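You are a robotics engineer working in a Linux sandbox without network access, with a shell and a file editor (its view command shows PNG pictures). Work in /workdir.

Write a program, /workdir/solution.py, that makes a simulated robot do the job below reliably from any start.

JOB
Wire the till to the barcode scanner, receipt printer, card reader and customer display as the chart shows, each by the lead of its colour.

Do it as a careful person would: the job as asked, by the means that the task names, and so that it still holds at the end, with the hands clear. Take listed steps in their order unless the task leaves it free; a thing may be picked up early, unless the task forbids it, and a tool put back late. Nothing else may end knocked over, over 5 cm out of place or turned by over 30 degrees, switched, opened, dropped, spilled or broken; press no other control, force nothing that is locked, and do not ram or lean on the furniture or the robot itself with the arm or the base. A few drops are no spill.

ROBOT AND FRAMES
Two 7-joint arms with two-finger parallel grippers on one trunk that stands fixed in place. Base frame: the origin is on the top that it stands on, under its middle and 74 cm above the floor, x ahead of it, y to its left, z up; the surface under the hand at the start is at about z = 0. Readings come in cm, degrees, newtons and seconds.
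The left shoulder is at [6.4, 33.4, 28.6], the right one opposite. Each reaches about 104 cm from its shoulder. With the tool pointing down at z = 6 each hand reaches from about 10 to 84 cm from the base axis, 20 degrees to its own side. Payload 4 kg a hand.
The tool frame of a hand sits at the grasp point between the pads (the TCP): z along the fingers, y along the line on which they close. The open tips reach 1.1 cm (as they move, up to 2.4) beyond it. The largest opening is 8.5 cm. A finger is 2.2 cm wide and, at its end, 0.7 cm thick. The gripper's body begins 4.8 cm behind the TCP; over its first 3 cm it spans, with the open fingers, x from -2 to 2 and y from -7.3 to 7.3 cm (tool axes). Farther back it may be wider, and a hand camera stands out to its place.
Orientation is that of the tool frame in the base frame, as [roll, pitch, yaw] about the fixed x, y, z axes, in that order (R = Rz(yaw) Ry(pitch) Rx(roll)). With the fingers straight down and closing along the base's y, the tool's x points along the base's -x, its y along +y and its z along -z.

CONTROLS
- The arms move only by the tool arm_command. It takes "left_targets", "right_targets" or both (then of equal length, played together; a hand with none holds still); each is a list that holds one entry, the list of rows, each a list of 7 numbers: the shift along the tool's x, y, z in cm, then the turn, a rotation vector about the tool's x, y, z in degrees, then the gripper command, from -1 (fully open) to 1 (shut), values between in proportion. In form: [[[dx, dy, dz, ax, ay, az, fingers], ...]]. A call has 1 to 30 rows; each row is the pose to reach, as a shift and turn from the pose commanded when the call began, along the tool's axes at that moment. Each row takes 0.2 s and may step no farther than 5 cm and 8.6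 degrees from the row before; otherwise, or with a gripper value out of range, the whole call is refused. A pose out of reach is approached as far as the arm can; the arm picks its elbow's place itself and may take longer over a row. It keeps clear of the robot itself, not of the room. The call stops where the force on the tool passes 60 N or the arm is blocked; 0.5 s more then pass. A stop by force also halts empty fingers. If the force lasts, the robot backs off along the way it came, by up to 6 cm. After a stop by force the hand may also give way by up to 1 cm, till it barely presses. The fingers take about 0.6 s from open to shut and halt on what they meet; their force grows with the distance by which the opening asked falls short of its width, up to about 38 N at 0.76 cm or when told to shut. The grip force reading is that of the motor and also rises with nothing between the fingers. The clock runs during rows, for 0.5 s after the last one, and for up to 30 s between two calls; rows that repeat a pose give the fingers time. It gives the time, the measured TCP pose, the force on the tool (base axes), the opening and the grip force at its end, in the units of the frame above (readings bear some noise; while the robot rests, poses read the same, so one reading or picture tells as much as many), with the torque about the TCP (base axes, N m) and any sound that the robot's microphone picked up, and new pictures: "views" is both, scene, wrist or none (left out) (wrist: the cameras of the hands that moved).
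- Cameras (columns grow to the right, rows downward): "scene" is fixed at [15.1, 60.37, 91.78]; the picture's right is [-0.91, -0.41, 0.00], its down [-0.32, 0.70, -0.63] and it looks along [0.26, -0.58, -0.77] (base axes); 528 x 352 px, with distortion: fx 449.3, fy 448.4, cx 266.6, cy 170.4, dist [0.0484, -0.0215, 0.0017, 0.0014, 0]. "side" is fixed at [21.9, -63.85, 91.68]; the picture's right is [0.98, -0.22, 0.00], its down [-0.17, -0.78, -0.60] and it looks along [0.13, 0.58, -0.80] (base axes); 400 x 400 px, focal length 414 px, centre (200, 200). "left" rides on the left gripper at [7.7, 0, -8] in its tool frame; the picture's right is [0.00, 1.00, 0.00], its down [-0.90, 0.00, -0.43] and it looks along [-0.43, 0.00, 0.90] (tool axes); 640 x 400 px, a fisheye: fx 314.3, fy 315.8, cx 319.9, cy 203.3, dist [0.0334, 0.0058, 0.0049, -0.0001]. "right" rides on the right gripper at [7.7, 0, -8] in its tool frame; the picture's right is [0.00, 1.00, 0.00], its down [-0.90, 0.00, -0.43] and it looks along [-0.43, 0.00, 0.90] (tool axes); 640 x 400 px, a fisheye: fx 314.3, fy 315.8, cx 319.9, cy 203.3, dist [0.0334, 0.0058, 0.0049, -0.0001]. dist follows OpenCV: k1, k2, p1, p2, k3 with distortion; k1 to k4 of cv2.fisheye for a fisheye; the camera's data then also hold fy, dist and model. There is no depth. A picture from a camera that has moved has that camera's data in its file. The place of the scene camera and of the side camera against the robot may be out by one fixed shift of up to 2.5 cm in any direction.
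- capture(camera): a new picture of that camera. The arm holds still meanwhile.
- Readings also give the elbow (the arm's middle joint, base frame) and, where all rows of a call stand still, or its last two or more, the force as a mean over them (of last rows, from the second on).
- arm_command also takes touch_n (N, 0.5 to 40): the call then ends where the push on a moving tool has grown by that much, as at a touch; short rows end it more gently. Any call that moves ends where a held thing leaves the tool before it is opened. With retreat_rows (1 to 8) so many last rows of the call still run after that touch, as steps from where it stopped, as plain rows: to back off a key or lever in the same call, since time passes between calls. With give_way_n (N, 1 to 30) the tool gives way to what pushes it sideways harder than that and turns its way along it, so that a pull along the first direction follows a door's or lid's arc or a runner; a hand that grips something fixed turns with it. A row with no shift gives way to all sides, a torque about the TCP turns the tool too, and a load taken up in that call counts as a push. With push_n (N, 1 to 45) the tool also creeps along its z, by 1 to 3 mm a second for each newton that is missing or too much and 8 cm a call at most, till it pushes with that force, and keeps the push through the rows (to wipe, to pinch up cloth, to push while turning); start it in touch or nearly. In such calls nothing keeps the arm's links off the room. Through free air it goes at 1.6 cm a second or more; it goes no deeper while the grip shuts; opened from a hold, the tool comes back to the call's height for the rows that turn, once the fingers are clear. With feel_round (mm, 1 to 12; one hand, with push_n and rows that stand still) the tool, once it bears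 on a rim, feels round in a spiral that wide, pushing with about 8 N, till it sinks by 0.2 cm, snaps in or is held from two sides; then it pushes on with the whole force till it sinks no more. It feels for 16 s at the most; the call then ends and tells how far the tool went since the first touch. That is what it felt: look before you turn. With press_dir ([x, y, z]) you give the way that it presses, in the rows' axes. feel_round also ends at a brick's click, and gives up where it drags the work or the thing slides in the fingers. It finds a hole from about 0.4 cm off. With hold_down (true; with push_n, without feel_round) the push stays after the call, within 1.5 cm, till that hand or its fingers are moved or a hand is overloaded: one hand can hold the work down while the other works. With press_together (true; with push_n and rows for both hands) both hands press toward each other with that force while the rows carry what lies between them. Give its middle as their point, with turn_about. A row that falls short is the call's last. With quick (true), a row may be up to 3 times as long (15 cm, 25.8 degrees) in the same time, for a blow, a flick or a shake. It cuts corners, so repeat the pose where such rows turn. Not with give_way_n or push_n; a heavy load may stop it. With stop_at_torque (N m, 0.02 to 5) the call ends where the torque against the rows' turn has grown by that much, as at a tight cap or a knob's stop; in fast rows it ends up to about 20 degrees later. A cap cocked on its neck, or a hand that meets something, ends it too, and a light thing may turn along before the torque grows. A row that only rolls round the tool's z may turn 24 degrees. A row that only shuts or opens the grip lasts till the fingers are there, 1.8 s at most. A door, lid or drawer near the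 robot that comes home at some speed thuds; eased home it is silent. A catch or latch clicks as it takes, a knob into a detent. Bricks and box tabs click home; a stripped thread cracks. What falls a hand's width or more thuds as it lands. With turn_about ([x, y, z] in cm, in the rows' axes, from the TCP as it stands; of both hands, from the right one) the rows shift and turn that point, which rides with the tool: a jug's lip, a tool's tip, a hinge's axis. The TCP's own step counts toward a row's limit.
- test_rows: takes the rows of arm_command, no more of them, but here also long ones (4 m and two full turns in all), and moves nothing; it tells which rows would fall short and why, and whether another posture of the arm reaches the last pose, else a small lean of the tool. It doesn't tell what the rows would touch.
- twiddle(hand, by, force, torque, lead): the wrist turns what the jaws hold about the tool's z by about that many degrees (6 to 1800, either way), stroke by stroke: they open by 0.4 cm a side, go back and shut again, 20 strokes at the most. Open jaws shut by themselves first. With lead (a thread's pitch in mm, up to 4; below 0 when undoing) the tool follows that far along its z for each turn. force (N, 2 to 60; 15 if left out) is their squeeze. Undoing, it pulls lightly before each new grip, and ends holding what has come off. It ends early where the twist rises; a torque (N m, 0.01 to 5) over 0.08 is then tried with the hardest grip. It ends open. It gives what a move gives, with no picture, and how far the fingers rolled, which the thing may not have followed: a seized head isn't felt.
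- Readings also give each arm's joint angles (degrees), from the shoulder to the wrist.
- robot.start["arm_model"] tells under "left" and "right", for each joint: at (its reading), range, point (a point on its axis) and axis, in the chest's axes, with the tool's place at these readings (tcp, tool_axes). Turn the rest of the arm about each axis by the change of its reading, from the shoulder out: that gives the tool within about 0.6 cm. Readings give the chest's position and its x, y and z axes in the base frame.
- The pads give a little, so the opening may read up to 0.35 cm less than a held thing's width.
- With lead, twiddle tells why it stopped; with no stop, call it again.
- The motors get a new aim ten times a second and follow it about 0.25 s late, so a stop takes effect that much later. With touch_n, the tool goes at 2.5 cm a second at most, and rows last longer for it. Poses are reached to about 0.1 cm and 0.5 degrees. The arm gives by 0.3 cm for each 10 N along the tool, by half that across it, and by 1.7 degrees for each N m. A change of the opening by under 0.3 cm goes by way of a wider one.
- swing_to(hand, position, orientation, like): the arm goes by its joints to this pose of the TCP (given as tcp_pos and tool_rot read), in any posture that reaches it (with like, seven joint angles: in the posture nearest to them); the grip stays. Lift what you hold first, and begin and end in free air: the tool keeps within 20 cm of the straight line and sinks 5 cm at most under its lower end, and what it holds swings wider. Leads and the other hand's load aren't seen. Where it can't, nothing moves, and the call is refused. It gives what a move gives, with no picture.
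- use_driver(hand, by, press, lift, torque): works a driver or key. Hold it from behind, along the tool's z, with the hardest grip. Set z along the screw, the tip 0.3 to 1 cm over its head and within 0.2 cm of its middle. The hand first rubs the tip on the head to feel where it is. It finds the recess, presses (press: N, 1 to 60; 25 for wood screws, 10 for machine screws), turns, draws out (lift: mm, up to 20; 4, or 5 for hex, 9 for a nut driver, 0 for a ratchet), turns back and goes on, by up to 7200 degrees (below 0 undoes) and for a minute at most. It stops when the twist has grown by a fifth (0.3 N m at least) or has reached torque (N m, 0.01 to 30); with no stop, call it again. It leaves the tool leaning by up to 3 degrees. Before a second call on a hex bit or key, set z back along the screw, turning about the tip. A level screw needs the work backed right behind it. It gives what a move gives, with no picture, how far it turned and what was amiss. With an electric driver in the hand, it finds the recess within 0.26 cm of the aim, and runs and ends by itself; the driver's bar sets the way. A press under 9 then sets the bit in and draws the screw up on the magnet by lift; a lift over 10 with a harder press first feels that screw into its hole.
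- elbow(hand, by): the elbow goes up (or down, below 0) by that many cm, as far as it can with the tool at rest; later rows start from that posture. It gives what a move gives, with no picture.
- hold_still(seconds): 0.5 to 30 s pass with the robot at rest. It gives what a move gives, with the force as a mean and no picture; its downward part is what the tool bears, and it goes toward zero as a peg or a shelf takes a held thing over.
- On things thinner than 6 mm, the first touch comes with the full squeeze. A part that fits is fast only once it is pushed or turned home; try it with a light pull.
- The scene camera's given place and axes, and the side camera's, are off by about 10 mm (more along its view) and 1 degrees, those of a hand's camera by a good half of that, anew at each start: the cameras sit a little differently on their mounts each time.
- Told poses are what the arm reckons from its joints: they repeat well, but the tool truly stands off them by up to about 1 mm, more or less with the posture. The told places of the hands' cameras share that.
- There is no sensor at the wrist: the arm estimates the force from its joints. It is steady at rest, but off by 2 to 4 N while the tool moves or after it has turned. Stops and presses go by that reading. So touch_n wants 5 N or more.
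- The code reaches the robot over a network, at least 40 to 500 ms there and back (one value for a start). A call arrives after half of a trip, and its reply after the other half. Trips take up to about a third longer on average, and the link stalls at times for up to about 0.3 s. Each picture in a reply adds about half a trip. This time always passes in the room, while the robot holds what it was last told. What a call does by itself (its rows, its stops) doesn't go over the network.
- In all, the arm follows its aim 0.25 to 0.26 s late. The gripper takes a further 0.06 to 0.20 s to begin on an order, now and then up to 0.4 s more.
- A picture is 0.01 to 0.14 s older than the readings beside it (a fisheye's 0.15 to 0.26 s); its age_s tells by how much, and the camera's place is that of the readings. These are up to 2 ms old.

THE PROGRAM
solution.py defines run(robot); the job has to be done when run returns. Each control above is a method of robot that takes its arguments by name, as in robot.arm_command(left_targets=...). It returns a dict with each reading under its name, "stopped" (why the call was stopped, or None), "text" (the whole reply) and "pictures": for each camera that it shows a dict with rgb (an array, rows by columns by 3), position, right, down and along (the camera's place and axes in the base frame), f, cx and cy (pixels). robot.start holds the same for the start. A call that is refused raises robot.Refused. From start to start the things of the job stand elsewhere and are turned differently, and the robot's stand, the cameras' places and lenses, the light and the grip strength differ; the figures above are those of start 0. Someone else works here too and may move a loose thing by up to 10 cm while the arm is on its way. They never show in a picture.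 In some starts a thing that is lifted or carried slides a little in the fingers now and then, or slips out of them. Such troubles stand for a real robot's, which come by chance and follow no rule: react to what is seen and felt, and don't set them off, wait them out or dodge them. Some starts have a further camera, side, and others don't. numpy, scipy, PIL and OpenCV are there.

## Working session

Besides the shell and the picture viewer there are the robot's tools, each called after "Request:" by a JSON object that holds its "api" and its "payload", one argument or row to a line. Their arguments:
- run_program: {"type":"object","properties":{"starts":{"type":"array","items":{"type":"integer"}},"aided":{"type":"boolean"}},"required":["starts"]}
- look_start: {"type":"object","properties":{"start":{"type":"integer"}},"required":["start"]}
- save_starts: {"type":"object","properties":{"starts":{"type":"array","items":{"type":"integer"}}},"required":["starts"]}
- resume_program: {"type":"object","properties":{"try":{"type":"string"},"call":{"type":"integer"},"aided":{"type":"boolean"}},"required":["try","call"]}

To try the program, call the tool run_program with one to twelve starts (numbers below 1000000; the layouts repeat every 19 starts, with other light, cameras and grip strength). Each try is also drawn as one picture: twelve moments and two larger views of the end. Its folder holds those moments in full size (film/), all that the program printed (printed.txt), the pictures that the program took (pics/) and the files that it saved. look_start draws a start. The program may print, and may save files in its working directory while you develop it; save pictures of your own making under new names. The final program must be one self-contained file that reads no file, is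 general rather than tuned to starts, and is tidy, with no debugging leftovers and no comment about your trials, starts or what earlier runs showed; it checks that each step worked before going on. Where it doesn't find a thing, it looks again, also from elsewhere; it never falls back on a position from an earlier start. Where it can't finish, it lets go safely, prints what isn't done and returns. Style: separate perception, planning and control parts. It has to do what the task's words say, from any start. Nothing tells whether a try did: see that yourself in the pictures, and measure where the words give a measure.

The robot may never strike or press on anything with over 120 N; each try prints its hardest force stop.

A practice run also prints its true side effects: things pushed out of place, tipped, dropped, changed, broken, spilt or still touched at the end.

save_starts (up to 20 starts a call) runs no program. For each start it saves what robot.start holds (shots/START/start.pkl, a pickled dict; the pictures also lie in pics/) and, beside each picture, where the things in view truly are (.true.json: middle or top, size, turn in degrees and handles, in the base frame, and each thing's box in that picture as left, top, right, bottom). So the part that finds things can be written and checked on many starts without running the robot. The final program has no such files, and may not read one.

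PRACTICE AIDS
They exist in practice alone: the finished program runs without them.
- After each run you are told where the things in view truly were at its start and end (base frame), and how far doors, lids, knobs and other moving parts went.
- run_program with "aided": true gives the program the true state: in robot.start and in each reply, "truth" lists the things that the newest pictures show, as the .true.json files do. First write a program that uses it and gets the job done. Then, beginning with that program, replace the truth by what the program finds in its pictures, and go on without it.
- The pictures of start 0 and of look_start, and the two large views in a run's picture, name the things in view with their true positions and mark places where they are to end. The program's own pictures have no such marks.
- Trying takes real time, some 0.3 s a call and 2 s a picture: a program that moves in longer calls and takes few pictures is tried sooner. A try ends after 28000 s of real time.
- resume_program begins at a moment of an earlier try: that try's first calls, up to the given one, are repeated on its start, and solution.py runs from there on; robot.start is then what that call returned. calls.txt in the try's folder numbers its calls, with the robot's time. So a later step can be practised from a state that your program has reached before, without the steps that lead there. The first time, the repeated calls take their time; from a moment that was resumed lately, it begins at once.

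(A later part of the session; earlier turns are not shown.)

```bash
cd /workdir; cat src/a_head.py src/f_kinematics.py src/h_arms.py src/z_debug.py
```

```text
"""Wire a till to its four devices with the coloured leads that lie in front of them.

Lengths are in cm, angles in degrees, forces in N. A heading is a direction on the desk,
counted from the base's x toward its y.
"""
from collections import Counter
from contextlib import suppress
from dataclasses import dataclass, field, replace
from functools import cache, cached_property, reduce
from itertools import combinations, islice, permutations, product

import cv2
import numpy as np
from scipy import ndimage
from scipy.optimize import least_squares
from scipy.spatial.transform import Rotation
from scipy.special import ndtr

HANDS = ("left", "right")
TILL, DEVICE = "till", "device"     # the two ends of a lead
UP = np.array([0.0, 0.0, 1.0])


# ======================================================================================
# Geometry and the parts' dimensions
# ======================================================================================

@dataclass(frozen=True)
class Shape:
    """A type of plug and its hole. The plug's origin is the middle of its body, x toward the tip."""
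    length: float
    width: float
    height: float
    tip: float
    hole: tuple
    round: bool = False


FLAT = Shape(2.6, 1.7, 1.1, 1.0, (1.33, 0.58))
BLOCK = Shape(2.6, 1.6, 1.4, 1.4, (1.32, 0.92))
BARREL = Shape(2.6, 1.2, 1.2, 1.1, (0.68, 0.68), round=True)
SHAPES = {"red": FLAT, "yellow": FLAT, "blue": BLOCK, "green": BARREL}
COLOURS = tuple(SHAPES)
BOOT = (1.1, 0.42, 0.26)        # strain relief: length, radius at the body and at the cable
CABLE_RADIUS = 0.2
LEAD_REACH = 45.0               # how far apart the two plugs of a lead may be taken
SOCKET_HEIGHT = 2.8
PLATE = (3.22, 2.49)
STRIPE = (3.4, 0.62, -1.78)     # a device's colour stripe: width, height, middle under the hole
FRONT_HEIGHT, DEPTH = 6.1, 14.0
# What stands round a socket: its width, and the setback and height of its tall part.
TILL_OUTLINE = (7.8, 6.5, 19.5)
DEVICE_OUTLINES = {"red": (8.5, 3.0, 13.2), "yellow": (12.5, 2.5, 9.5),
                   "blue": (9.5, 1.5, 8.1), "green": (10.5, 3.0, 14.6)}
PAD_HALF = 1.1


def wrap(angle):
    return (np.asarray(angle, float) + 180.0) % 360.0 - 180.0


def ahead(heading):
    return np.array([np.cos(np.radians(heading)), np.sin(np.radians(heading)), 0.0])


def leftward(heading):
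    return ahead(heading + 90.0)


def turn(rotvec):
    return Rotation.from_rotvec(rotvec, degrees=True).as_matrix()


def grid(*axes):
    return np.stack(np.meshgrid(*axes, indexing="ij"), -1).reshape(-1, len(axes))


@dataclass(frozen=True)
class Pose:
    """A frame: its origin p and its axes as the columns of R."""
    p: np.ndarray
    R: np.ndarray

    def __matmul__(self, other):
        return Pose(self.p + self.R @ other.p, self.R @ other.R)

    def inverse(self):
        return Pose(-self.R.T @ self.p, self.R.T)

    def carry(self, points):
        return np.asarray(points) @ self.R.T + self.p

    def local(self, points):
        return (np.asarray(points) - self.p) @ self.R

    def shifted(self, by):
        return Pose(self.p + by, self.R)

    def nudged(self, step):
        """Moved by a shift and a rotation vector, both in the frame's own axes."""
        return self @ Pose(np.asarray(step[:3], float), turn(step[3:]))

    def step_to(self, other):
        d = self.inverse() @ other
        return np.r_[d.p, Rotation.from_matrix(d.R).as_rotvec(degrees=True)]

    @property
    def heading(self):
        return float(np.degrees(np.arctan2(self.R[1, 0], self.R[0, 0])))


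def level_pose(p, heading):
    return Pose(np.asarray(p, float), turn([0.0, 0.0, heading]))


def at_height(pose, z):
    return pose.shifted((z - pose.p[2]) * UP)


def tool_pose(p, heading, lean=0.0):
    """Fingers down (leant forward by lean), with the camera behind them looking along heading."""
    return Pose(np.asarray(p, float), turn([0.0, 0.0, heading]) @ turn([0.0, 180.0 - lean, 0.0]))


def tool_heading(pose):
    return float(wrap(pose.heading + 180.0))


def finger_reach(opening):
    """How far the finger tips stand beyond the TCP; they swing on links."""
    link = 5.715
    return 2.35 - link + np.sqrt(link ** 2 - (opening / 2 - 0.6) ** 2)


# ======================================================================================
# Planning: postures of the arms
# ======================================================================================

SIDE = {"left": 1.0, "right": -1.0}
SHOULDER = np.array([6.0, 33.0, 28.6])
UPPER_ARM, FOREARM, WRIST_TO_TCP = 42.08, 31.43, 30.95
JOINT_LOW = np.array([-175.0, -126.0, -175.0, 2.0, -175.0, -117.0, -175.0])
JOINT_HIGH = np.array([175.0, 126.0, 175.0, 145.0, 175.0, 117.0, 175.0])
SWIVELS = np.arange(-50.0, 71.0, 5.0)       # of the elbow about the line from shoulder to wrist; + is outward
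PARK = (24.0, 58.0, 30.0)                   # for the left hand, as are the places to change posture at
HUBS = (((34.0, 18.0, 34.0), 30.0), ((44.0, 38.0, 38.0), 0.0), ((30.0, 56.0, 36.0), 60.0), ((44.0, 20.0, 42.0), -30.0))


def on_side(hand, point):
    return np.asarray(point, float) * (1.0, SIDE[hand], 1.0)


def other_hand(hand):
    return HANDS[1 - HANDS.index(hand)]


def mirrored(joints, bend):
    """The same posture with a bending joint folded the other way and its neighbours turned round."""
    joints = joints.copy()
    joints[:, bend] *= -1.0
    joints[:, [bend - 1, bend + 1]] += 180.0
    return wrap(joints)


def postures(hand, pose):
    """All joint angles that reach the pose, and for each a cost that grows near the joints' limits."""
    side, shoulder = SIDE[hand], on_side(hand, SHOULDER)
    wrist = pose.p - WRIST_TO_TCP * pose.R[:, 2]
    span = np.linalg.norm(wrist - shoulder)
    if (not UPPER_ARM - FOREARM < span < UPPER_ARM + FOREARM
            or np.linalg.norm((pose.p - on_side(other_hand(hand), PARK))[:2]) < 20.0):
        return np.zeros((1, 7)), np.full(1, np.inf)
    axis = (wrist - shoulder) / span
    up = UP - axis[2] * axis
    up /= np.linalg.norm(up)
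    along = (UPPER_ARM ** 2 - FOREARM ** 2 + span ** 2) / (2 * span)
    swivel = np.radians(SWIVELS)[:, None]
    elbow = shoulder + along * axis + np.sqrt(UPPER_ARM ** 2 - along ** 2) * (
        np.cos(swivel) * up + side * np.sin(swivel) * np.cross(up, axis))
    frame, angles = Rotation.identity(len(SWIVELS)), []
    for link in (elbow - shoulder, wrist - elbow, pose.R[:, 2]):
        x, y, z = frame.apply(link, inverse=True).T
        angles += [np.arctan2(y, x), np.arctan2(np.hypot(x, y), z)]
        frame = frame * Rotation.from_euler("ZY", np.column_stack(angles[-2:]))
    x, y, _ = frame.apply(-pose.R[:, 0], inverse=True).T
    joints = np.degrees(np.column_stack(angles + [np.arctan2(y, x)])) * (-side, 1, side, 1, side, 1, side)
    for bend in (1, 5):
        joints = np.concatenate([joints, mirrored(joints, bend)])
    margin = np.minimum(joints - JOINT_LOW, JOINT_HIGH - joints) * (1, 1, 1, 2.5, 1, 1, 1)
    cost = np.sum(np.maximum(25.0 - margin, 0.0) ** 2, axis=1) / 100.0 + np.tile((SWIVELS - 10.0) ** 2 / 2500.0, 4)
    from_post = np.linalg.norm(np.linspace(elbow, wrist, 5)[..., :2], axis=-1).min(axis=0)
    allowed = (margin.min(axis=1) > 7.0) & np.tile((elbow[:, 2] > 32.0) & (from_post > 12.0), 4)
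    return joints, np.where(allowed, cost, np.inf)


def plan_postures(hand, poses, start=None, near=None, end=None, spin=False):
    """The cheapest unbroken chain of postures through the poses, and its cost (inf if there is none).

    It joins on to the joint angles start and end, or else begins as close to near as is cheap.
    With spin, the hand may turn the long way round, as only an empty one can.
    """
    stages = [postures(hand, pose) for pose in poses]
    if start is not None:
        stages.insert(0, (np.array([start]), np.zeros(1)))
    if end is not None:
        stages[-1] = (np.array([end]), np.zeros(1))
    total, choices = stages[0][1], []
    if near is not None:
        total = total + 0.01 * np.abs(stages[0][0] - near).sum(axis=1)
    for (before, _), (after, cost) in zip(stages, stages[1:]):
        change = np.abs(after[:, None] - before[None]) * (1, 1, 1, 1, 1, 1, 0.15 if spin else 1)
        totals = total + np.where(change.max(axis=2) < 60.0, np.sum(change ** 2, axis=2) / 2500.0, np.inf)
        choices.append(totals.argmin(axis=1))
        total = totals.min(axis=1) + cost
    picks = [total.argmin()]
    for choice in reversed(choices):
        picks.insert(0, choice[picks[0]])
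    return [joints[pick] for (joints, _), pick in zip(stages, picks)][-len(poses):], float(total.min())


def line(start, goal, pace=12.0):
    """Poses along the straight way, from the first after the start up to the goal."""
    way = start.step_to(goal)
    count = int(np.ceil(max(1.0, np.linalg.norm(way[:3]) / pace, np.linalg.norm(way[3:]) / (2.5 * pace))))
    return [start.nudged(way * k / count) for k in range(1, count + 1)]


def through(*poses, pace=12.0):
    """The straight ways from each pose to the next as one list, the first pose included."""
    return [poses[0]] + [pose for a, b in zip(poses, poses[1:]) for pose in line(a, b, pace)]


@dataclass
class Assignment:
    """A hand for a route, and the posture to begin it in."""
    hand: str
    route: list
    joints: np.ndarray
    cost: float


def assign(route, now):
    """The hand that best follows the route, given both arms' joint angles now; None if neither can."""
    plans = {hand: plan_postures(hand, route, near=now[hand]) for hand in now}
    hand = min(plans, key=lambda h: plans[h][1])
    chain, cost = plans[hand]
    return Assignment(hand, route, chain[0], cost) if np.isfinite(cost) else None

# ======================================================================================
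# Control: the arms
# ======================================================================================

WIDE_OPEN = 8.54


class Setback(Exception):
    """A step that didn't work out; the job goes on from a fresh look."""


class Rig:
    """The robot: its two arms, its latest readings and what it has heard."""

    def __init__(self, robot):
        self.robot, self.reply, self.sounds = robot, robot.start, []
        self.arms = {hand: Arm(self, hand) for hand in HANDS}

    def call(self, control, **arguments):
        """Runs a control; True if it ran to its end."""
        try:
            self.reply = getattr(self.robot, control)(**arguments)
        except self.robot.Refused as refusal:
            raise Setback(f"{control} was refused: {refusal}") from None
        self.sounds.append(str(self.reply.get("heard") or ""))
        return not self.reply["stopped"]

    @property
    def joints(self):
        return {hand: arm.joints for hand, arm in self.arms.items()}

    def take(self, task):
        """The assigned arm, brought to the start of its route, with the other one out of the way."""
        arm, idle = self.arms[task.hand], self.arms[other_hand(task.hand)]
        if min(SIDE[task.hand] * (pose.p[1] - idle.pose.p[1]) for pose in [arm.pose, *task.route]) < 32.0:
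            idle.park()
        arm.travel(task.route[0], task.joints)
        return arm

    def look_from(self, *poses):
        """A view from the first of the poses that a hand can get to; None if there is no such pose."""
        routes = ([at_height(pose, max(pose.p[2], TRAVEL_HEIGHT)), pose] for pose in poses)
        for task in filter(None, (assign(route, self.joints) for route in routes)):
            with suppress(Setback):
                arm = self.take(task)
                if task.route[1].p[2] < TRAVEL_HEIGHT:
                    arm.reach(task.route[1], rest=0)
                return arm.look()
        return None


class Arm:
    def __init__(self, rig, hand):
        self.rig, self.hand = rig, hand
        self.asked_opening = WIDE_OPEN
        self.camera = None

    def reading(self, name):
        return self.rig.reply[f"{self.hand}_{name}"]

    @property
    def pose(self):
        axes = Rotation.from_euler("xyz", self.reading("tool_rot"), degrees=True).as_matrix()
        return Pose(np.array(self.reading("tcp_pos"), float), axes)

    @property
    def joints(self):
        return np.array(self.reading("joint angles"), float)

    @property
    def opening(self):
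        return self.reading("width")

    def move(self, goal=None, opening=None, step=2.0, rest=2, **options):
        """Straight to the goal, step cm a row, then rest rows still. False if it was stopped."""
        if opening is not None:
            self.asked_opening = opening
        fingers = float(np.clip(1.0 - 2.0 * self.asked_opening / WIDE_OPEN, -1.0, 1.0))
        way = np.zeros(6) if goal is None else self.pose.step_to(goal)
        count = max(np.linalg.norm(way[:3]) / step, np.linalg.norm(way[3:]) / 6.0, goal is not None)
        count = int(min(np.ceil(count), 30 - rest))
        shares = [k / count for k in range(1, count + 1)] + [1.0] * rest
        rows = [[*map(float, way * share), fingers] for share in shares]
        return self.rig.call("arm_command", **{f"{self.hand}_targets": [rows], "views": "none", **options})

    def reach(self, goal, **options):
        """A move that has to arrive."""
        if not self.move(goal, **options) or np.linalg.norm(self.pose.p - goal.p) > 1.0:
            raise Setback(f"the {self.hand} hand was held up on its way")

    def swing_to(self, pose, joints):
        """Into a posture by the joints. False if the robot finds no way there."""
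        angles = Rotation.from_matrix(pose.R).as_euler("xyz", degrees=True)
        try:
            arrived = self.rig.call("swing_to", hand=self.hand, position=pose.p.tolist(),
                                    orientation=angles.tolist(), like=joints.tolist())
        except Setback:
            print("  swing refused", self.hand, self.pose.p.round(), self.joints.round(), pose.p.round(), joints.round())
            return False
        if not arrived:
            raise Setback(f"the {self.hand} arm was stopped: {self.rig.reply['stopped']}")
        return True

    def swing(self, poses, chain):
        """Along planned postures, in as few swings as keep the tool near its way; straight where it can't swing."""
        for pose, joints, following in zip(poses, chain, [*chain[1:], None]):
            if following is None or np.abs(following - self.joints)[:6].max() > 45.0:
                if not self.swing_to(pose, joints):
                    self.reach(pose, step=3.0, rest=0)

    def carry(self, goals, then):
        """Takes what the hand holds to the first goal from which it can go on to then."""
        for goal in goals:
            route = line(self.pose, goal) + [goal]
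            chain, cost = plan_postures(self.hand, route + line(goal, then), start=self.joints)
            if np.isfinite(cost):
                return self.swing(route, chain[:len(route)])
        self.reach(goals[0], step=3.0)

    def close_on(self, grasp):
        """Comes down round what the grasp is for, and shuts the fingers on it."""
        self.reach(grasp.approach, opening=grasp.opening, step=3.0)
        self.move(grasp.tool, step=0.5, touch_n=10.0)
        if self.pose.p[2] > grasp.tool.p[2] + 0.45:
            raise Setback(f"the {self.hand} fingers came down on something")
        self.move(opening=0.0, rest=1)

    def holds(self, width):
        return abs(self.opening - width) < 0.14

    def release(self):
        self.move(opening=self.opening + 1.2, rest=1)

    def rise(self, z=TRAVEL_HEIGHT):
        if self.pose.p[2] < z - 1.0:
            self.move(at_height(self.pose, z), step=4.0, rest=0)

    def travel(self, goal, joints=None):
        """Takes the empty hand to a goal at travel height or above; it changes posture at a hub."""
        self.rise()
        route = line(self.pose, goal) + [goal] * 2
        chain, cost = plan_postures(self.hand, route, start=self.joints, end=joints, spin=True)
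        if np.isfinite(cost):
            return self.swing(route, chain)
        for place, heading in HUBS:
            route = through(tool_pose(on_side(self.hand, place), SIDE[self.hand] * heading), goal)
            chain, cost = plan_postures(self.hand, route, near=self.joints, end=joints, spin=True)
            if np.isfinite(cost):
                self.rise(route[0].p[2] - 8.0)
                self.move(replace(self.pose, p=route[0].p), step=4.0, rest=0)
                if self.swing_to(route[0], chain[0]):
                    return self.swing(route, chain)
        raise Setback(f"the {self.hand} hand can't get to {goal.p.round()}")

    def park(self):
        """Out to its own side, turned whichever way is least trouble."""
        spot = on_side(self.hand, PARK)
        if np.linalg.norm(self.pose.p - spot) > 3.0:
            self.rise()
            goals = [tool_pose(spot, heading) for heading in range(0, 360, 45)]
            self.travel(min(goals, key=lambda g: plan_postures(self.hand, line(self.pose, g), start=self.joints)[1]))

    def picture(self):
        self.move(views="wrist")
        return self.rig.reply["pictures"][self.hand]

    def look(self):
        return View(self.picture(), self.camera, self.opening)


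import pickle as _pk, time as _t, traceback as _tb
_run = run
class _Spy:
    def __init__(s, r):
        s.r = r; s.start = r.start; s.Refused = r.Refused; s.log = [s.slim(r.start, 'start', {})]
    def slim(s, rep, name, kw):
        d = {k: v for k, v in rep.items() if k != 'pictures'}
        d['pictures'] = {h: {k: v for k, v in p.items() if k != 'rgb'} for h, p in (rep.get('pictures') or {}).items()}
        d['call'] = (name, kw); d['wall'] = _t.time()
        return d
    def __getattr__(s, name):
        def f(**kw):
            rep = getattr(s.r, name)(**kw); s.log.append(s.slim(rep, name, kw))
            if rep.get('heard') or rep['stopped']: _print(f'      #{len(s.log)-1}', name, rep.get('heard'), rep['stopped'])
            return rep
        return f
_STATE = None
def _restore(job):
    S = _STATE; A = np.array
    for h, (pic, told, true, desk) in S['cams'].items():
        arm = job.rig.arms[h]
        arm.camera = Camera(Lens(pic), Pose(A(told[0]), A(told[1])), Pose(A(true[0]), A(true[1])), A(desk))
        arm.asked_opening = max(arm.opening, 2.5)
    for port, (p, heading) in S['ports'].items():
        job.bench.ports[port] = Socket(A(p), heading, SHAPES[port[0]], 0.1, np.zeros(2))
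    job.bench.filled = set(S['filled'])
    job.let_go()
_print = print
_spy = None
def print(*a): _print(f'#{len(_spy.log)-1}', *a)
def run(robot):
    global _spy
    np.set_printoptions(suppress=True, linewidth=200)
    _spy = _Spy(robot); t0 = _t.time()
    try:
        if _STATE: Wiring.survey = _restore
        _run(_spy)
    except Exception:
        _print(_tb.format_exc())
    _print('wall', round(_t.time() - t0), 'cpu', round(_t.process_time()), 'sim', _spy.log[-1]['time'], 'calls', len(_spy.log), 'pics', sum(len(r['pictures']) for r in _spy.log))
    _pk.dump(_spy.log, open('slim.pkl', 'wb'))
```

```bash
cd /workdir; cat src/d_plugs.py src/e_bench.py
```

```text
# ======================================================================================
# Perception: plugs
# ======================================================================================

@dataclass(eq=False)
class Plug:
    """A plug: the pose of its body's middle, x toward the tip and z through a broad side."""
    colour: str
    pose: Pose
    score: float = 0.0          # how well its outline fits the pictures, up to 1
    view: View = None           # the first of those pictures
    twin: Pose = None           # the lead's other plug, if it lies so close that their outlines merge

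    @property
    def shape(self):
        return SHAPES[self.colour]


def prism(xs, widths, heights, is_round):
    """The corners of a box or a cone between two stations of the x axis."""
    angles = np.linspace(0.0, 2 * np.pi, 12, endpoint=False)
    section = np.column_stack([np.cos(angles), np.sin(angles)]) * 1.02 if is_round else grid([-1, 1], [-1, 1])
    return np.concatenate([np.column_stack([np.full(len(section), x), section * (w / 2, h / 2)])
                           for x, w, h in zip(xs, widths, heights)])


@cache
def plug_parts(shape):
    """The corners of the body, the boot and the metal tip."""
    half, boot = shape.length / 2, (2 * BOOT[1], 2 * CABLE_RADIUS)
    body = prism((-half, half), [shape.width] * 2, [shape.height] * 2, shape.round)
    if not shape.round:
        body = np.concatenate([body - 0.09 * np.sign(body) * (1 - axis) for axis in np.eye(3)])
    return (body,
            prism((-half, -half - BOOT[0] - 0.5), boot, boot, True),
            prism((half, half + shape.tip), *[[size - 0.12] * 2 for size in shape.hole], shape.round))


def outside(points, corners):
    """How far 2-D points lie outside the convex hull of the corners; negative inside."""
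    hull = corners[cv2.convexHull(corners.astype(np.float32), returnPoints=False)[:, 0]]
    normals = (np.roll(hull, -1, axis=0) - hull)[:, ::-1] * (1, -1)
    normals /= np.linalg.norm(normals, axis=1)[:, None] + 1e-12
    return (points @ normals.T - np.sum(hull * normals, axis=1)).max(axis=1)


def thin_parts(view, colour, radius):
    """1 where a colour's patch is too narrow to hold a disc of that radius in pixels."""
    core = view.depth_inside[colour] > radius
    from_core = cv2.distanceTransform((~core).astype(np.uint8), cv2.DIST_L2, 5)
    return np.clip((from_core - radius - 1.5) / 1.5, 0.0, 1.0)


class PlugPatch:
    """The pixels of one view round a plug, to be explained by the plug's outline."""

    def __init__(self, view, plug, margin=0.7):
        self.view, self.shape = view, plug.shape
        self.distance = view.distance(plug.pose.p)
        axis = (plug.pose.p - view.pose.p) / self.distance
        across = np.cross(axis, view.pose.R[:, 1])
        across /= np.linalg.norm(across)
        self.axes = np.column_stack([across, np.cross(axis, across), axis])
        self.pixel = self.distance / view.camera.lens.f[0]
        stride = max(1, round(0.06 / self.pixel))
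        span = np.arange(-4.5, 4.5, stride * self.pixel) / self.pixel
        pixels = np.round(view.project(plug.pose.p)) + np.round(grid(span, span))
        points = self.flatten(view.rays(pixels))
        half = self.shape.length / 2
        zone = prism((-half - BOOT[0] + margin - 0.1, half + self.shape.tip - margin),
                     [self.shape.width] * 2, [self.shape.height] * 2, self.shape.round)
        near = outside(points, self.flatten(plug.pose.carry(zone) - view.pose.p)) < margin
        pixels, points = pixels[near], points[near]
        others = np.max([remap(view.colour[c], pixels) for c in COLOURS if c != plug.colour], axis=0)
        keep = (remap(view.free, pixels) > 0.99) & (others < 0.4)
        self.share = keep.mean()
        if plug.twin is not None:
            for part in plug_parts(self.shape):
                keep &= outside(points, self.flatten(plug.twin.carry(part) - view.pose.p)) > 0.2
        self.pixels, self.points = pixels[keep], points[keep]
        self.seen = np.minimum(remap(view.colour[plug.colour], pixels), 1.0)[keep]
        self.cable = remap(thin_parts(view, plug.colour, 0.45 / self.pixel), pixels)[keep]

    def flatten(self, rays):
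        d = rays @ self.axes
        return d[:, :2] / d[:, 2:] * self.distance

    def cover(self, pose, grow=0.0):
        """How much of each pixel the body, the boot and the tip fill."""
        body, boot, tip = (outside(self.points, self.flatten(pose.carry(part) - self.view.pose.p)) / self.pixel
                           for part in plug_parts(self.shape))
        body, boot, tip = ndtr((grow - body) / 1.2), ndtr((grow - boot) / 1.2), ndtr((-grow - tip) / 1.2)
        if pose.local(self.view.pose.p)[0] > self.shape.length / 2:
            return body * (1.0 - tip), boot * (1.0 - body), tip
        return body, boot * (1.0 - body), tip * (1.0 - body)

    def misfit(self, pose, grow):
        body, boot, _ = self.cover(pose, grow)
        excess = body + boot - self.seen
        return np.where(excess < 0.0, excess * (1.0 - 0.85 * self.cable), excess)

    def score(self, pose, grow):
        """The worst of: the body is filled, the boot is filled, the rest is empty, the tip is grey."""
        body, boot, tip = self.cover(pose, grow)
        rest, filled = np.clip(1.0 - body - boot, 0.0, 1.0), np.minimum(self.seen / 0.6, 1.0)
        grey = np.linalg.norm(remap(self.view.chroma, self.pixels), axis=1) > 0.12

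        def mean(values, weights):
            return (np.sum(values * weights ** 3) + 1.5) / (np.sum(weights ** 3) + 2.0)

        counts = 1.0 - 0.4 * self.cable
        return float(min(mean(filled, body), 0.15 + mean(filled, boot), mean(1.0 - filled, rest * counts),
                         0.4 + mean(grey * (1.0 - filled), tip * counts)))


def fit_plug(views, plug, spread, rounds=2):
    """The plug moved to fit the views; spread is how far it may be off along and about its own axes."""
    spread = np.asarray(spread, float)
    loose, start = spread > 0, plug.pose

    def placed(x):
        step = np.zeros(6)
        step[loose] = x[1:] * spread[loose]
        return start.nudged(step)

    x = np.zeros(1 + loose.sum())
    for _ in range(rounds):
        patches = [p for p in (PlugPatch(v, replace(plug, pose=placed(x))) for v in views) if p.share > 0.3]
        if not patches:
            return replace(plug, score=0.0)
        weights = [1.0 / (1.0 + (ndimage.uniform_filter1d(np.abs(p.misfit(placed(x), x[0])), 5) / 0.7) ** 4)
                   for p in patches]

        def misfit(x):
            return np.concatenate([p.misfit(placed(x), x[0]) * w for p, w in zip(patches, weights)]
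                                  + [1.0 * x[1:], 2.0 * x[:1]])

        x = least_squares(misfit, x, method="lm", max_nfev=25 * len(x), ftol=1e-4, xtol=1e-4).x
    score = np.average([p.score(placed(x), x[0]) for p in patches], weights=[p.share ** 4 for p in patches])
    return replace(plug, pose=placed(x), score=float(score), view=views[0])


ON_DESK = (1.0, 1.0, 0.0, 0.0, 0.0, 20.0)
SURE, DOUBTFUL = 0.62, 0.4      # scores of a plug's outline
OUTLINE_BIAS = (0.1, 1.0)       # the sinking and pitching by which blur misleads about a held plug


def overlapping(a, b):
    """Whether two plugs' bodies can't both be where they are thought to be."""
    x, y, _ = np.abs(a.pose.local(b.pose.carry(grid([-0.9, 0.0, 0.9], [0.0], [0.0])))).T
    return bool(np.any((x < a.shape.length / 2) & (y < 0.72 * a.shape.width)))


def plug_guesses(view, colour):
    """Level poses on the desk for the patches of this colour that are too thick to be cable."""
    shape = SHAPES[colour]
    depth = blur(view.depth_inside[colour], 1.5)
    rows, columns = np.nonzero((depth == cv2.dilate(depth, np.ones((9, 9)))) & (depth > 1.8))
    rays = view.rays(np.column_stack([columns, rows]))
    reach = (shape.height / 2 - view.pose.p[2]) / np.minimum(rays[:, 2], -1e-3)
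    radius = depth[rows, columns] * reach / view.camera.lens.f[0]
    side = shape.width / 2 + 0.55
    probes = np.array([(x, y * shape.width, 1.0) for x in (-0.9, 0.0, 0.9) for y in (-0.3, 0.0, 0.3)]
                      + [(x, 0.0, 1.5) for x in (-1.8, -2.2, -2.6)] + [(2.1, 0.0, -3.0)]
                      + [(x, y, -0.7) for x in (-1.0, 0.0, 1.0) for y in (-side, side)]
                      + [(-2.3, y, -1.5) for y in (-0.7, 0.7)])
    x, y, heading = grid(*[np.arange(-1.5, 1.6, 0.25)] * 2, np.radians(np.arange(0.0, 360.0, 8.0))).T[..., None]
    offsets = np.stack(np.broadcast_arrays(x + probes[:, 0] * np.cos(heading) - probes[:, 1] * np.sin(heading),
                                           y + probes[:, 0] * np.sin(heading) + probes[:, 1] * np.cos(heading),
                                           0.0), -1)
    soft, guesses = blur(np.minimum(view.colour[colour], 1.0) * view.free, 1.0), []
    for i in np.argsort(-radius):
        spot = view.pose.p + reach[i] * rays[i]
        if 0.36 < radius[i] < 1.8 and reach[i] < 60.0 and all(np.linalg.norm(spot - g.pose.p) > 1.2 for g in guesses):
            merit = view.sample(soft, spot + offsets) @ probes[:, 2]
            least = max(6.5, merit.max() - 3.0)
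            for _ in range(4):
                best = np.argmax(merit)
                if merit[best] > least:
                    pose = level_pose(spot + (x[best, 0], y[best, 0], 0.0), np.degrees(heading[best, 0]))
                    guesses.append(Plug(colour, pose))
                    alike = (np.hypot(x - x[best], y - y[best]) < 1.05) & (np.cos(heading - heading[best]) > 0.0)
                    merit[alike[:, 0]] = 0.0
    return guesses


def find_plugs(view, colour):
    """Plugs of one colour that may lie on the desk, the likeliest first."""
    guesses = plug_guesses(view, colour)
    fits = [fit_plug([view], guess, ON_DESK) for guess in guesses]
    for a, b in combinations(guesses, 2):
        if np.linalg.norm(a.pose.p - b.pose.p) < 3.4 and not overlapping(a, b):
            a = fit_plug([view], replace(a, twin=b.pose), ON_DESK)
            b = fit_plug([view], replace(b, twin=a.pose), ON_DESK)
            if min(a.score, b.score) > SURE + 0.1 and not overlapping(a, b):
                fits += [replace(a, twin=b.pose), b]
    return sorted(fits, key=lambda plug: -plug.score)


def crossings(view, plug):
    """The stations along a plug at which a lead of another colour lies on it."""
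    shape = plug.shape
    xs = np.arange(-shape.length / 2, shape.length / 2 + shape.tip, 0.1)
    top = plug.pose.carry(grid(xs, np.array([-0.3, 0.0, 0.3]) * shape.width, [shape.height / 2]))
    others = np.max([view.sample(view.colour[c], top) for c in COLOURS if c != plug.colour], axis=0)
    return xs[others.reshape(len(xs), -1).max(axis=1) > 0.6]


def slip_of(view, held):
    """How far a held plug's tip has sunk and how far the plug has pitched; None if it isn't seen.

    Three steps in the plug's width tell: the front of its body, the rear, and the end of its boot.
    """
    shape, pose = held.shape, view.tool @ held.pose
    half, top = shape.length / 2, shape.height / 2 - 0.04
    front, rear = ((half + 0.02, 0.0, top), (-half - 0.16, 0.0, -0.3)) if shape.round else (
        (half - 0.12, 0.0, top), (-half - 0.09, 0.0, -top))
    marks = np.array([front, rear, (-half - BOOT[0] - 0.16, 0.0, 0.0)])
    level = np.percentile(view.sample(view.colour[held.colour], pose.carry(np.linspace(marks[0], marks[2], 20))), 70)
    if level < 0.3:
        return None
    image = np.clip(1.25 * view.colour[held.colour] / level - 0.15, 0.0, 1.0)
    scale = view.camera.lens.f[0] / view.distance(pose.p)
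    strips = (0.2 if shape.round else 0.45, shape.width / 2 - 0.05, 0.55)
    offsets = [0.0]
    for uv, strip, sign, reach in zip(view.project(pose.carry(marks)), strips, (1, -1, -1), (16.0, 7.0, 6.0)):
        profile = cv2.blur(image, (2 * round(strip * scale) + 1, 1))
        offset, _ = find_edges(sign * blur(profile, 0.8), uv[None] + (0.0, offsets[-1]), np.array([[0.0, 1.0]]), reach)
        offsets.append(offsets[-1] + offset[0])

    def misses(slip):
        moved = pose.nudged([slip[0], 0.0, -slip[1], 0.0, -slip[2], 0.0])
        rows = view.project(moved.carry(marks))[:, 1] - view.project(pose.carry(marks))[:, 1]
        return np.r_[(rows - offsets[1:]) / (0.6, 1.2, 0.8), slip / (0.08, 0.3, 12.0)]

    _, sunk, pitch = least_squares(misses, np.zeros(3)).x
    return sunk - (half + shape.tip) * np.sin(np.radians(pitch)) + OUTLINE_BIAS[0], pitch + OUTLINE_BIAS[1]


def rolled(plug, angle):
    """The plug as it would lie on the desk rolled by that angle."""
    height = np.abs(ahead(angle)[:2]) @ (plug.shape.height, plug.shape.width) / 2
    return replace(plug, pose=at_height(plug.pose, height).nudged([0, 0, 0, angle, 0, 0]))


def roll_of(views, plug):
    """How far a plug lies rolled about its own axis, from -90 to 90."""
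    fits = [fit_plug(views, rolled(plug, angle), (1.0, 1.0, 0.1, 20.0, 3.0, 20.0)) for angle in (0.0, -40.0, 40.0, 90.0)]
    best = max(fits, key=lambda fit: fit.score + 0.01 * (fit is fits[0]))
    return float(np.degrees(np.arctan(best.pose.R[2, 1] / best.pose.R[2, 2])))


# ======================================================================================
# Perception: cables
# ======================================================================================

def cable_spots(view, colour):
    """Level frames about a centimetre apart on what shows of a cable, each twice, facing both ways."""
    plane = view.plane(0.3, 26.0, 0.1)
    flat = view.sample(np.minimum(view.colour[colour], 1.0) * view.free, plane)
    xx, xy, yy = (ndimage.gaussian_filter(flat, 2.0, order=order) for order in ((2, 0), (1, 1), (0, 2)))
    thick = cv2.dilate(blur(flat, 5.0), np.ones((11, 11))) > 0.75
    ridge = np.minimum(np.hypot(xx - yy, 2 * xy), -xx - yy) * ~thick
    spots = []
    while ridge.max() > 0.04:
        i, j = np.unravel_index(ridge.argmax(), ridge.shape)
        heading = np.degrees(np.arctan2(2 * xy[i, j], xx[i, j] - yy[i, j])) / 2
        spots += [level_pose(plane[i, j] * (1, 1, 0), heading + turned) for turned in (0.0, 180.0)]
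        cv2.circle(ridge, (int(j), int(i)), 8, 0.0, -1)
    return spots


def cable_before(view, socket):
    """The colour of a lead whose cable runs close before the socket; None if there is none."""
    front = socket.face(0.0, 0.0) - 1.2 * ahead(socket.heading)
    front = view.pose.p + (front - view.pose.p) * view.pose.p[2] / (view.pose.p[2] - front[2])
    near = [colour for colour in COLOURS for spot in cable_spots(view, colour) if np.linalg.norm(spot.p - front) < 2.2]
    return max(set(near), key=near.count) if len(near) > 4 else None


def trace_cable(view, plug, length=20.0, step=0.5):
    """Level frames along the cable from the plug's boot on, x pointing back toward the plug."""
    point = plug.pose.carry((-plug.shape.length / 2 - BOOT[0], 0.0, 0.0)) * (1, 1, 0)
    heading, frames = plug.pose.heading, []
    evidence = np.maximum(np.minimum(view.colour[plug.colour], 1.0), 0.4 * np.minimum(view.any_colour, 1.0))
    bends, reaches = np.arange(-30.0, 31.0, 3.0), np.arange(0.3, 1.6, 0.2)
    for _ in range(int(length / step)):
        ways = np.array([ahead(heading + bend) for bend in bends])
        merit = view.sample(evidence, point + 0.3 * UP - reaches[:, None, None] * ways).mean(axis=0)
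        best = np.argmax(ndimage.gaussian_filter1d(merit, 1.5) - 0.1 * (bends / 30.0) ** 2)
        if merit[best] < 0.35:
            break
        heading, point = heading + bends[best], point - step * ways[best]
        frames.append(level_pose(point, heading))
    return frames

# ======================================================================================
# Perception: what is known of the desk
# ======================================================================================

def seated_pose(socket, short=0.0):
    """The pose of a plug that is home in the socket, or short of it by so much."""
    return level_pose(socket.p - (socket.shape.length / 2 + short) * ahead(socket.heading), socket.heading)


def combined(old, new):
    """Two measurements of one socket as one."""
    best, other = sorted((old, new), key=lambda s: s.error)
    share = best.error ** 2 / (best.error ** 2 + other.error ** 2)
    return replace(best, p=best.p + share * (other.p - best.p), views=old.views + new.views,
                   heading=best.heading + share * float(wrap(other.heading - best.heading)),
                   tint=np.average([old.tint, new.tint], axis=0, weights=[len(old.views), len(new.views)]))


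class Bench:
    """The sockets and plugs seen so far, and which socket each end of each lead belongs in."""

    def __init__(self):
        self.sockets = []       # all that were seen, before they are told apart
        self.ports = {}         # (colour, TILL or DEVICE) -> Socket
        self.filled = set()     # the ports that hold their plug
        self.plugs = []         # the loose plugs
        self.missed = []        # the plugs that a close look didn't confirm
        self.tried = []         # where the fingers have shifted or missed a plug

    def note_sockets(self, view):
        for socket in find_sockets(view):
            twins = [s for s in self.sockets if np.linalg.norm(s.p - socket.p) < 2.5]
            self.sockets = [s for s in self.sockets if s not in twins] + [reduce(combined, twins, socket)]

    def stands_alone(self, socket):
        return all(other is socket or np.linalg.norm(other.p - socket.p) > 7.5 for other in self.sockets)

    def till_sockets(self):
        """The sockets that stand close together on one front, with that front's heading."""
        close = [s for s in self.sockets if not self.stands_alone(s)]

        def row_of(socket):
            places = seated_pose(socket).local([s.p for s in close]) - (socket.shape.length / 2, 0.0, 0.0)
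            return [s for s, (x, y, _) in zip(close, places) if abs(x) < 0.8 + 0.06 * abs(y) and abs(y) < 21.0]

        row = max(map(row_of, close), key=len, default=[])
        if len(row) < len(COLOURS):
            return row
        row = sorted(row, key=lambda s: s.error)[:len(COLOURS)]
        points = np.array([s.p for s in row])
        normal = np.linalg.svd(points[:, :2] - points[:, :2].mean(axis=0))[2][1]
        normal *= np.sign(normal @ ahead(row[0].heading)[:2])
        return [replace(s, heading=float(np.degrees(np.arctan2(normal[1], normal[0])))) for s in row]

    def device_socket(self, colour):
        matching = (s for s in self.sockets if s.stripe == colour)
        return min(matching, key=lambda s: (not self.stands_alone(s), s.error), default=None)

    def row(self):
        """The till's sockets and then the devices' own, once all eight are found; before that, none."""
        till, devices = self.till_sockets(), [self.device_socket(colour) for colour in COLOURS]
        if None in devices or Counter(s.shape for s in till) != Counter(SHAPES.values()):
            return []
        return till + devices if min(np.linalg.norm(t.p - d.p) for t, d in product(till, devices)) > 2.5 else []

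    def lookalikes(self):
        """The sockets that only their labels tell apart, from right to left."""
        row = self.row()
        return sorted((s for s in row if sum(other.shape == s.shape for other in row) > 2), key=lambda s: s.p[1])

    def work_out_wiring(self, margin):
        """Pairs each device with the till's socket that bears the same word. False if not by that margin."""
        row = self.row()
        till, devices, words = row[:len(COLOURS)], row[len(COLOURS):], {s: label_of(s) for s in row}
        ranking = sorted(((sum(likeness(words[t], words[d]) for t, d in zip(order, devices)), order)
                          for order in permutations(till)
                          if all(t.shape == d.shape for t, d in zip(order, devices))), key=lambda r: -r[0])
        print("wiring", [round(r[0], 2) for r in ranking])
        if not row or ranking[0][0] - ranking[1][0] < margin:
            return False
        for colour, socket, device in zip(COLOURS, ranking[0][1], devices):
            self.ports[colour, TILL], self.ports[colour, DEVICE] = socket, device
        self.plugs = [plug for plug in self.plugs if self.before_row(plug.pose.p)]
        return True

    def open_ports(self, colour=None):
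        return [port for port in self.ports if port not in self.filled and colour in (None, port[0])]

    def refresh(self, port, view):
        """Measures a port's socket anew. False if it isn't where it was; a moved device is then followed."""
        socket = self.ports[port]
        seen = measure_socket(view, socket)
        if seen is not None and port[1] == TILL:
            self.ports[port] = replace(combined(socket, seen), heading=socket.heading)
        elif seen is not None:
            self.ports[port] = combined(socket, seen) if np.linalg.norm(seen.p - socket.p) < 0.4 else seen
        elif port[1] == DEVICE:
            self.ports[port] = next((s for s in find_sockets(view) if s.stripe == port[0]), socket)
        return seen is not None

    def blocks(self, with_plugs):
        """Boxes on the desk that cover the appliances and the seated plugs: (frame, half sizes)."""
        for (colour, end), socket in self.ports.items():
            width, setback, height = TILL_OUTLINE if end == TILL else DEVICE_OUTLINES[colour]
            frame = level_pose(socket.p * (1, 1, 0) + DEPTH * ahead(socket.heading), socket.heading)
            yield frame, (DEPTH, width / 2, FRONT_HEIGHT)
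            yield frame, (DEPTH - setback, width / 2, height)
            if with_plugs and (colour, end) in self.filled:
                shape = socket.shape
                yield frame, (DEPTH + shape.length + BOOT[0] + 0.5, shape.width / 2, SOCKET_HEIGHT + shape.height / 2)

    def clearance(self, points, with_plugs=True):
        """The least distance of the points from the appliances and the seated plugs; negative inside."""
        least = np.inf
        for frame, half in self.blocks(with_plugs):
            beyond = np.abs(frame.local(points)) - half
            least = min(least, np.min(np.linalg.norm(np.maximum(beyond, 0.0), axis=-1)
                                      + np.minimum(beyond.max(axis=-1), 0.0)))
        return least

    def before_row(self, point):
        """Whether a point lies on the robot's side of the appliances' backs, and in none of them."""
        if not self.ports:
            return True
        till = self.ports[COLOURS[0], TILL]
        return (point - till.p) @ ahead(till.heading) < 10.0 and self.clearance(point[None], False) > 0.0

    def note_plugs(self, view, lenient=False):
        """Takes in the loose plugs that the view shows, and forgets those that it should have shown.

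        A doubtful outline counts only where a plug was before, or when lenient.
        """
        for colour in COLOURS:
            known = [plug for plug in self.plugs if plug.colour == colour]
            seats = [seated_pose(self.ports[port]) for port in self.filled if port[0] == colour]
            fits, kept = find_plugs(view, colour), []
            sure = [plug for plug in fits if plug.score > SURE]
            hidden = [plug for plug in known if not shows(view, plug)]
            doubtful = [plug for plug in fits if SURE >= plug.score > DOUBTFUL
                        and (lenient or any(overlapping(plug, old) for old in known))]
            for plug in sure + hidden + doubtful:
                if (self.before_row(plug.pose.p) and not any(overlapping(plug, other) for other in kept)
                        and (plug in hidden or not any(in_line(view, plug.pose.p, seat) for seat in seats))):
                    kept.append(plug)
            limit = 2 - len(seats) if self.ports else None
            self.plugs = [plug for plug in self.plugs if plug.colour != colour] + kept[:limit]

    def suppose_plug(self, views, colour):
        """Notes a plug that can't be made out: at the spot where its cable most plainly comes to an end."""
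        spots = [(spot, view) for view in views for spot in cable_spots(view, colour) if self.before_row(spot.p)]
        points = np.array([spot.p for spot, _ in spots])
        seats = [self.ports[port].p for port in self.filled if port[0] == colour]

        def doubt(spot):
            x, y, _ = spot.local(points).T
            along = (np.abs(y) < np.abs(x)) & (np.abs(x) < 6.0)
            return (np.sum(along & (x > 0.5)) / (1.0 + np.sum(along & (x < 0.0))) + 1.0 / (1.0 + np.sum(along & (x < 0.0)))
                    + 9.0 * any(np.linalg.norm(spot.p - p) < 9.0 for p in seats) + 0.3 * self.misses(colour, spot.p))

        if spots:
            spot, view = min(spots, key=lambda s: doubt(s[0]))
            self.plugs.append(Plug(colour, spot.nudged([1.5, 0, SHAPES[colour].height / 2, 0, 0, 0]), view=view))

    def misses(self, colour, point):
        """How often a plug of this colour was expected near this place and then not made out."""
        return sum(plug.colour == colour and np.linalg.norm(plug.pose.p - point) < 4.0 for plug in self.missed)

    def buried(self, plug):
        """Whether a plug that a close look didn't confirm is likely to lie there under other leads."""
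        return (all(other.colour != plug.colour for other in self.plugs)
                and (plug.score == 0.0 or self.misses(plug.colour, plug.pose.p) > 1))

    def forget(self, plug):
        self.plugs = [other for other in self.plugs if not (other.colour == plug.colour and overlapping(other, plug))]

    def tries(self, point):
        """How often the fingers have worked at this place without getting a plug ready."""
        return sum(np.linalg.norm((point - tried)[:2]) < 0.8 for tried in self.tried)


def shows(view, plug):
    """Whether the view has the plug's place in plain sight."""
    corners = plug.pose.carry(np.concatenate(plug_parts(plug.shape)))
    return view.distance(plug.pose.p) < 36.0 and view.sees(corners).all()


def in_line(view, point, seat):
    """Whether a point lies on the camera's line of sight to a plug at the seat."""
    rays = seat.carry(grid(np.arange(-2.4, 1.5, 0.6), [0.0], [0.0])) - view.pose.p
    return np.min(np.linalg.norm(np.cross(point - view.pose.p, rays), axis=1) / np.linalg.norm(rays, axis=1)) < 0.9


def seating_gap(view, socket, colour):
    """How far the plug stands out of its socket; None if the view shows no plug there."""
    seat = seated_pose(socket)
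    plug = fit_plug([view], Plug(colour, seat), (0.8, 0.5, 0.03, 0.0, 1.0, 3.0))
    return -seat.local(plug.pose.p)[0] if plug.score > DOUBTFUL else None
```

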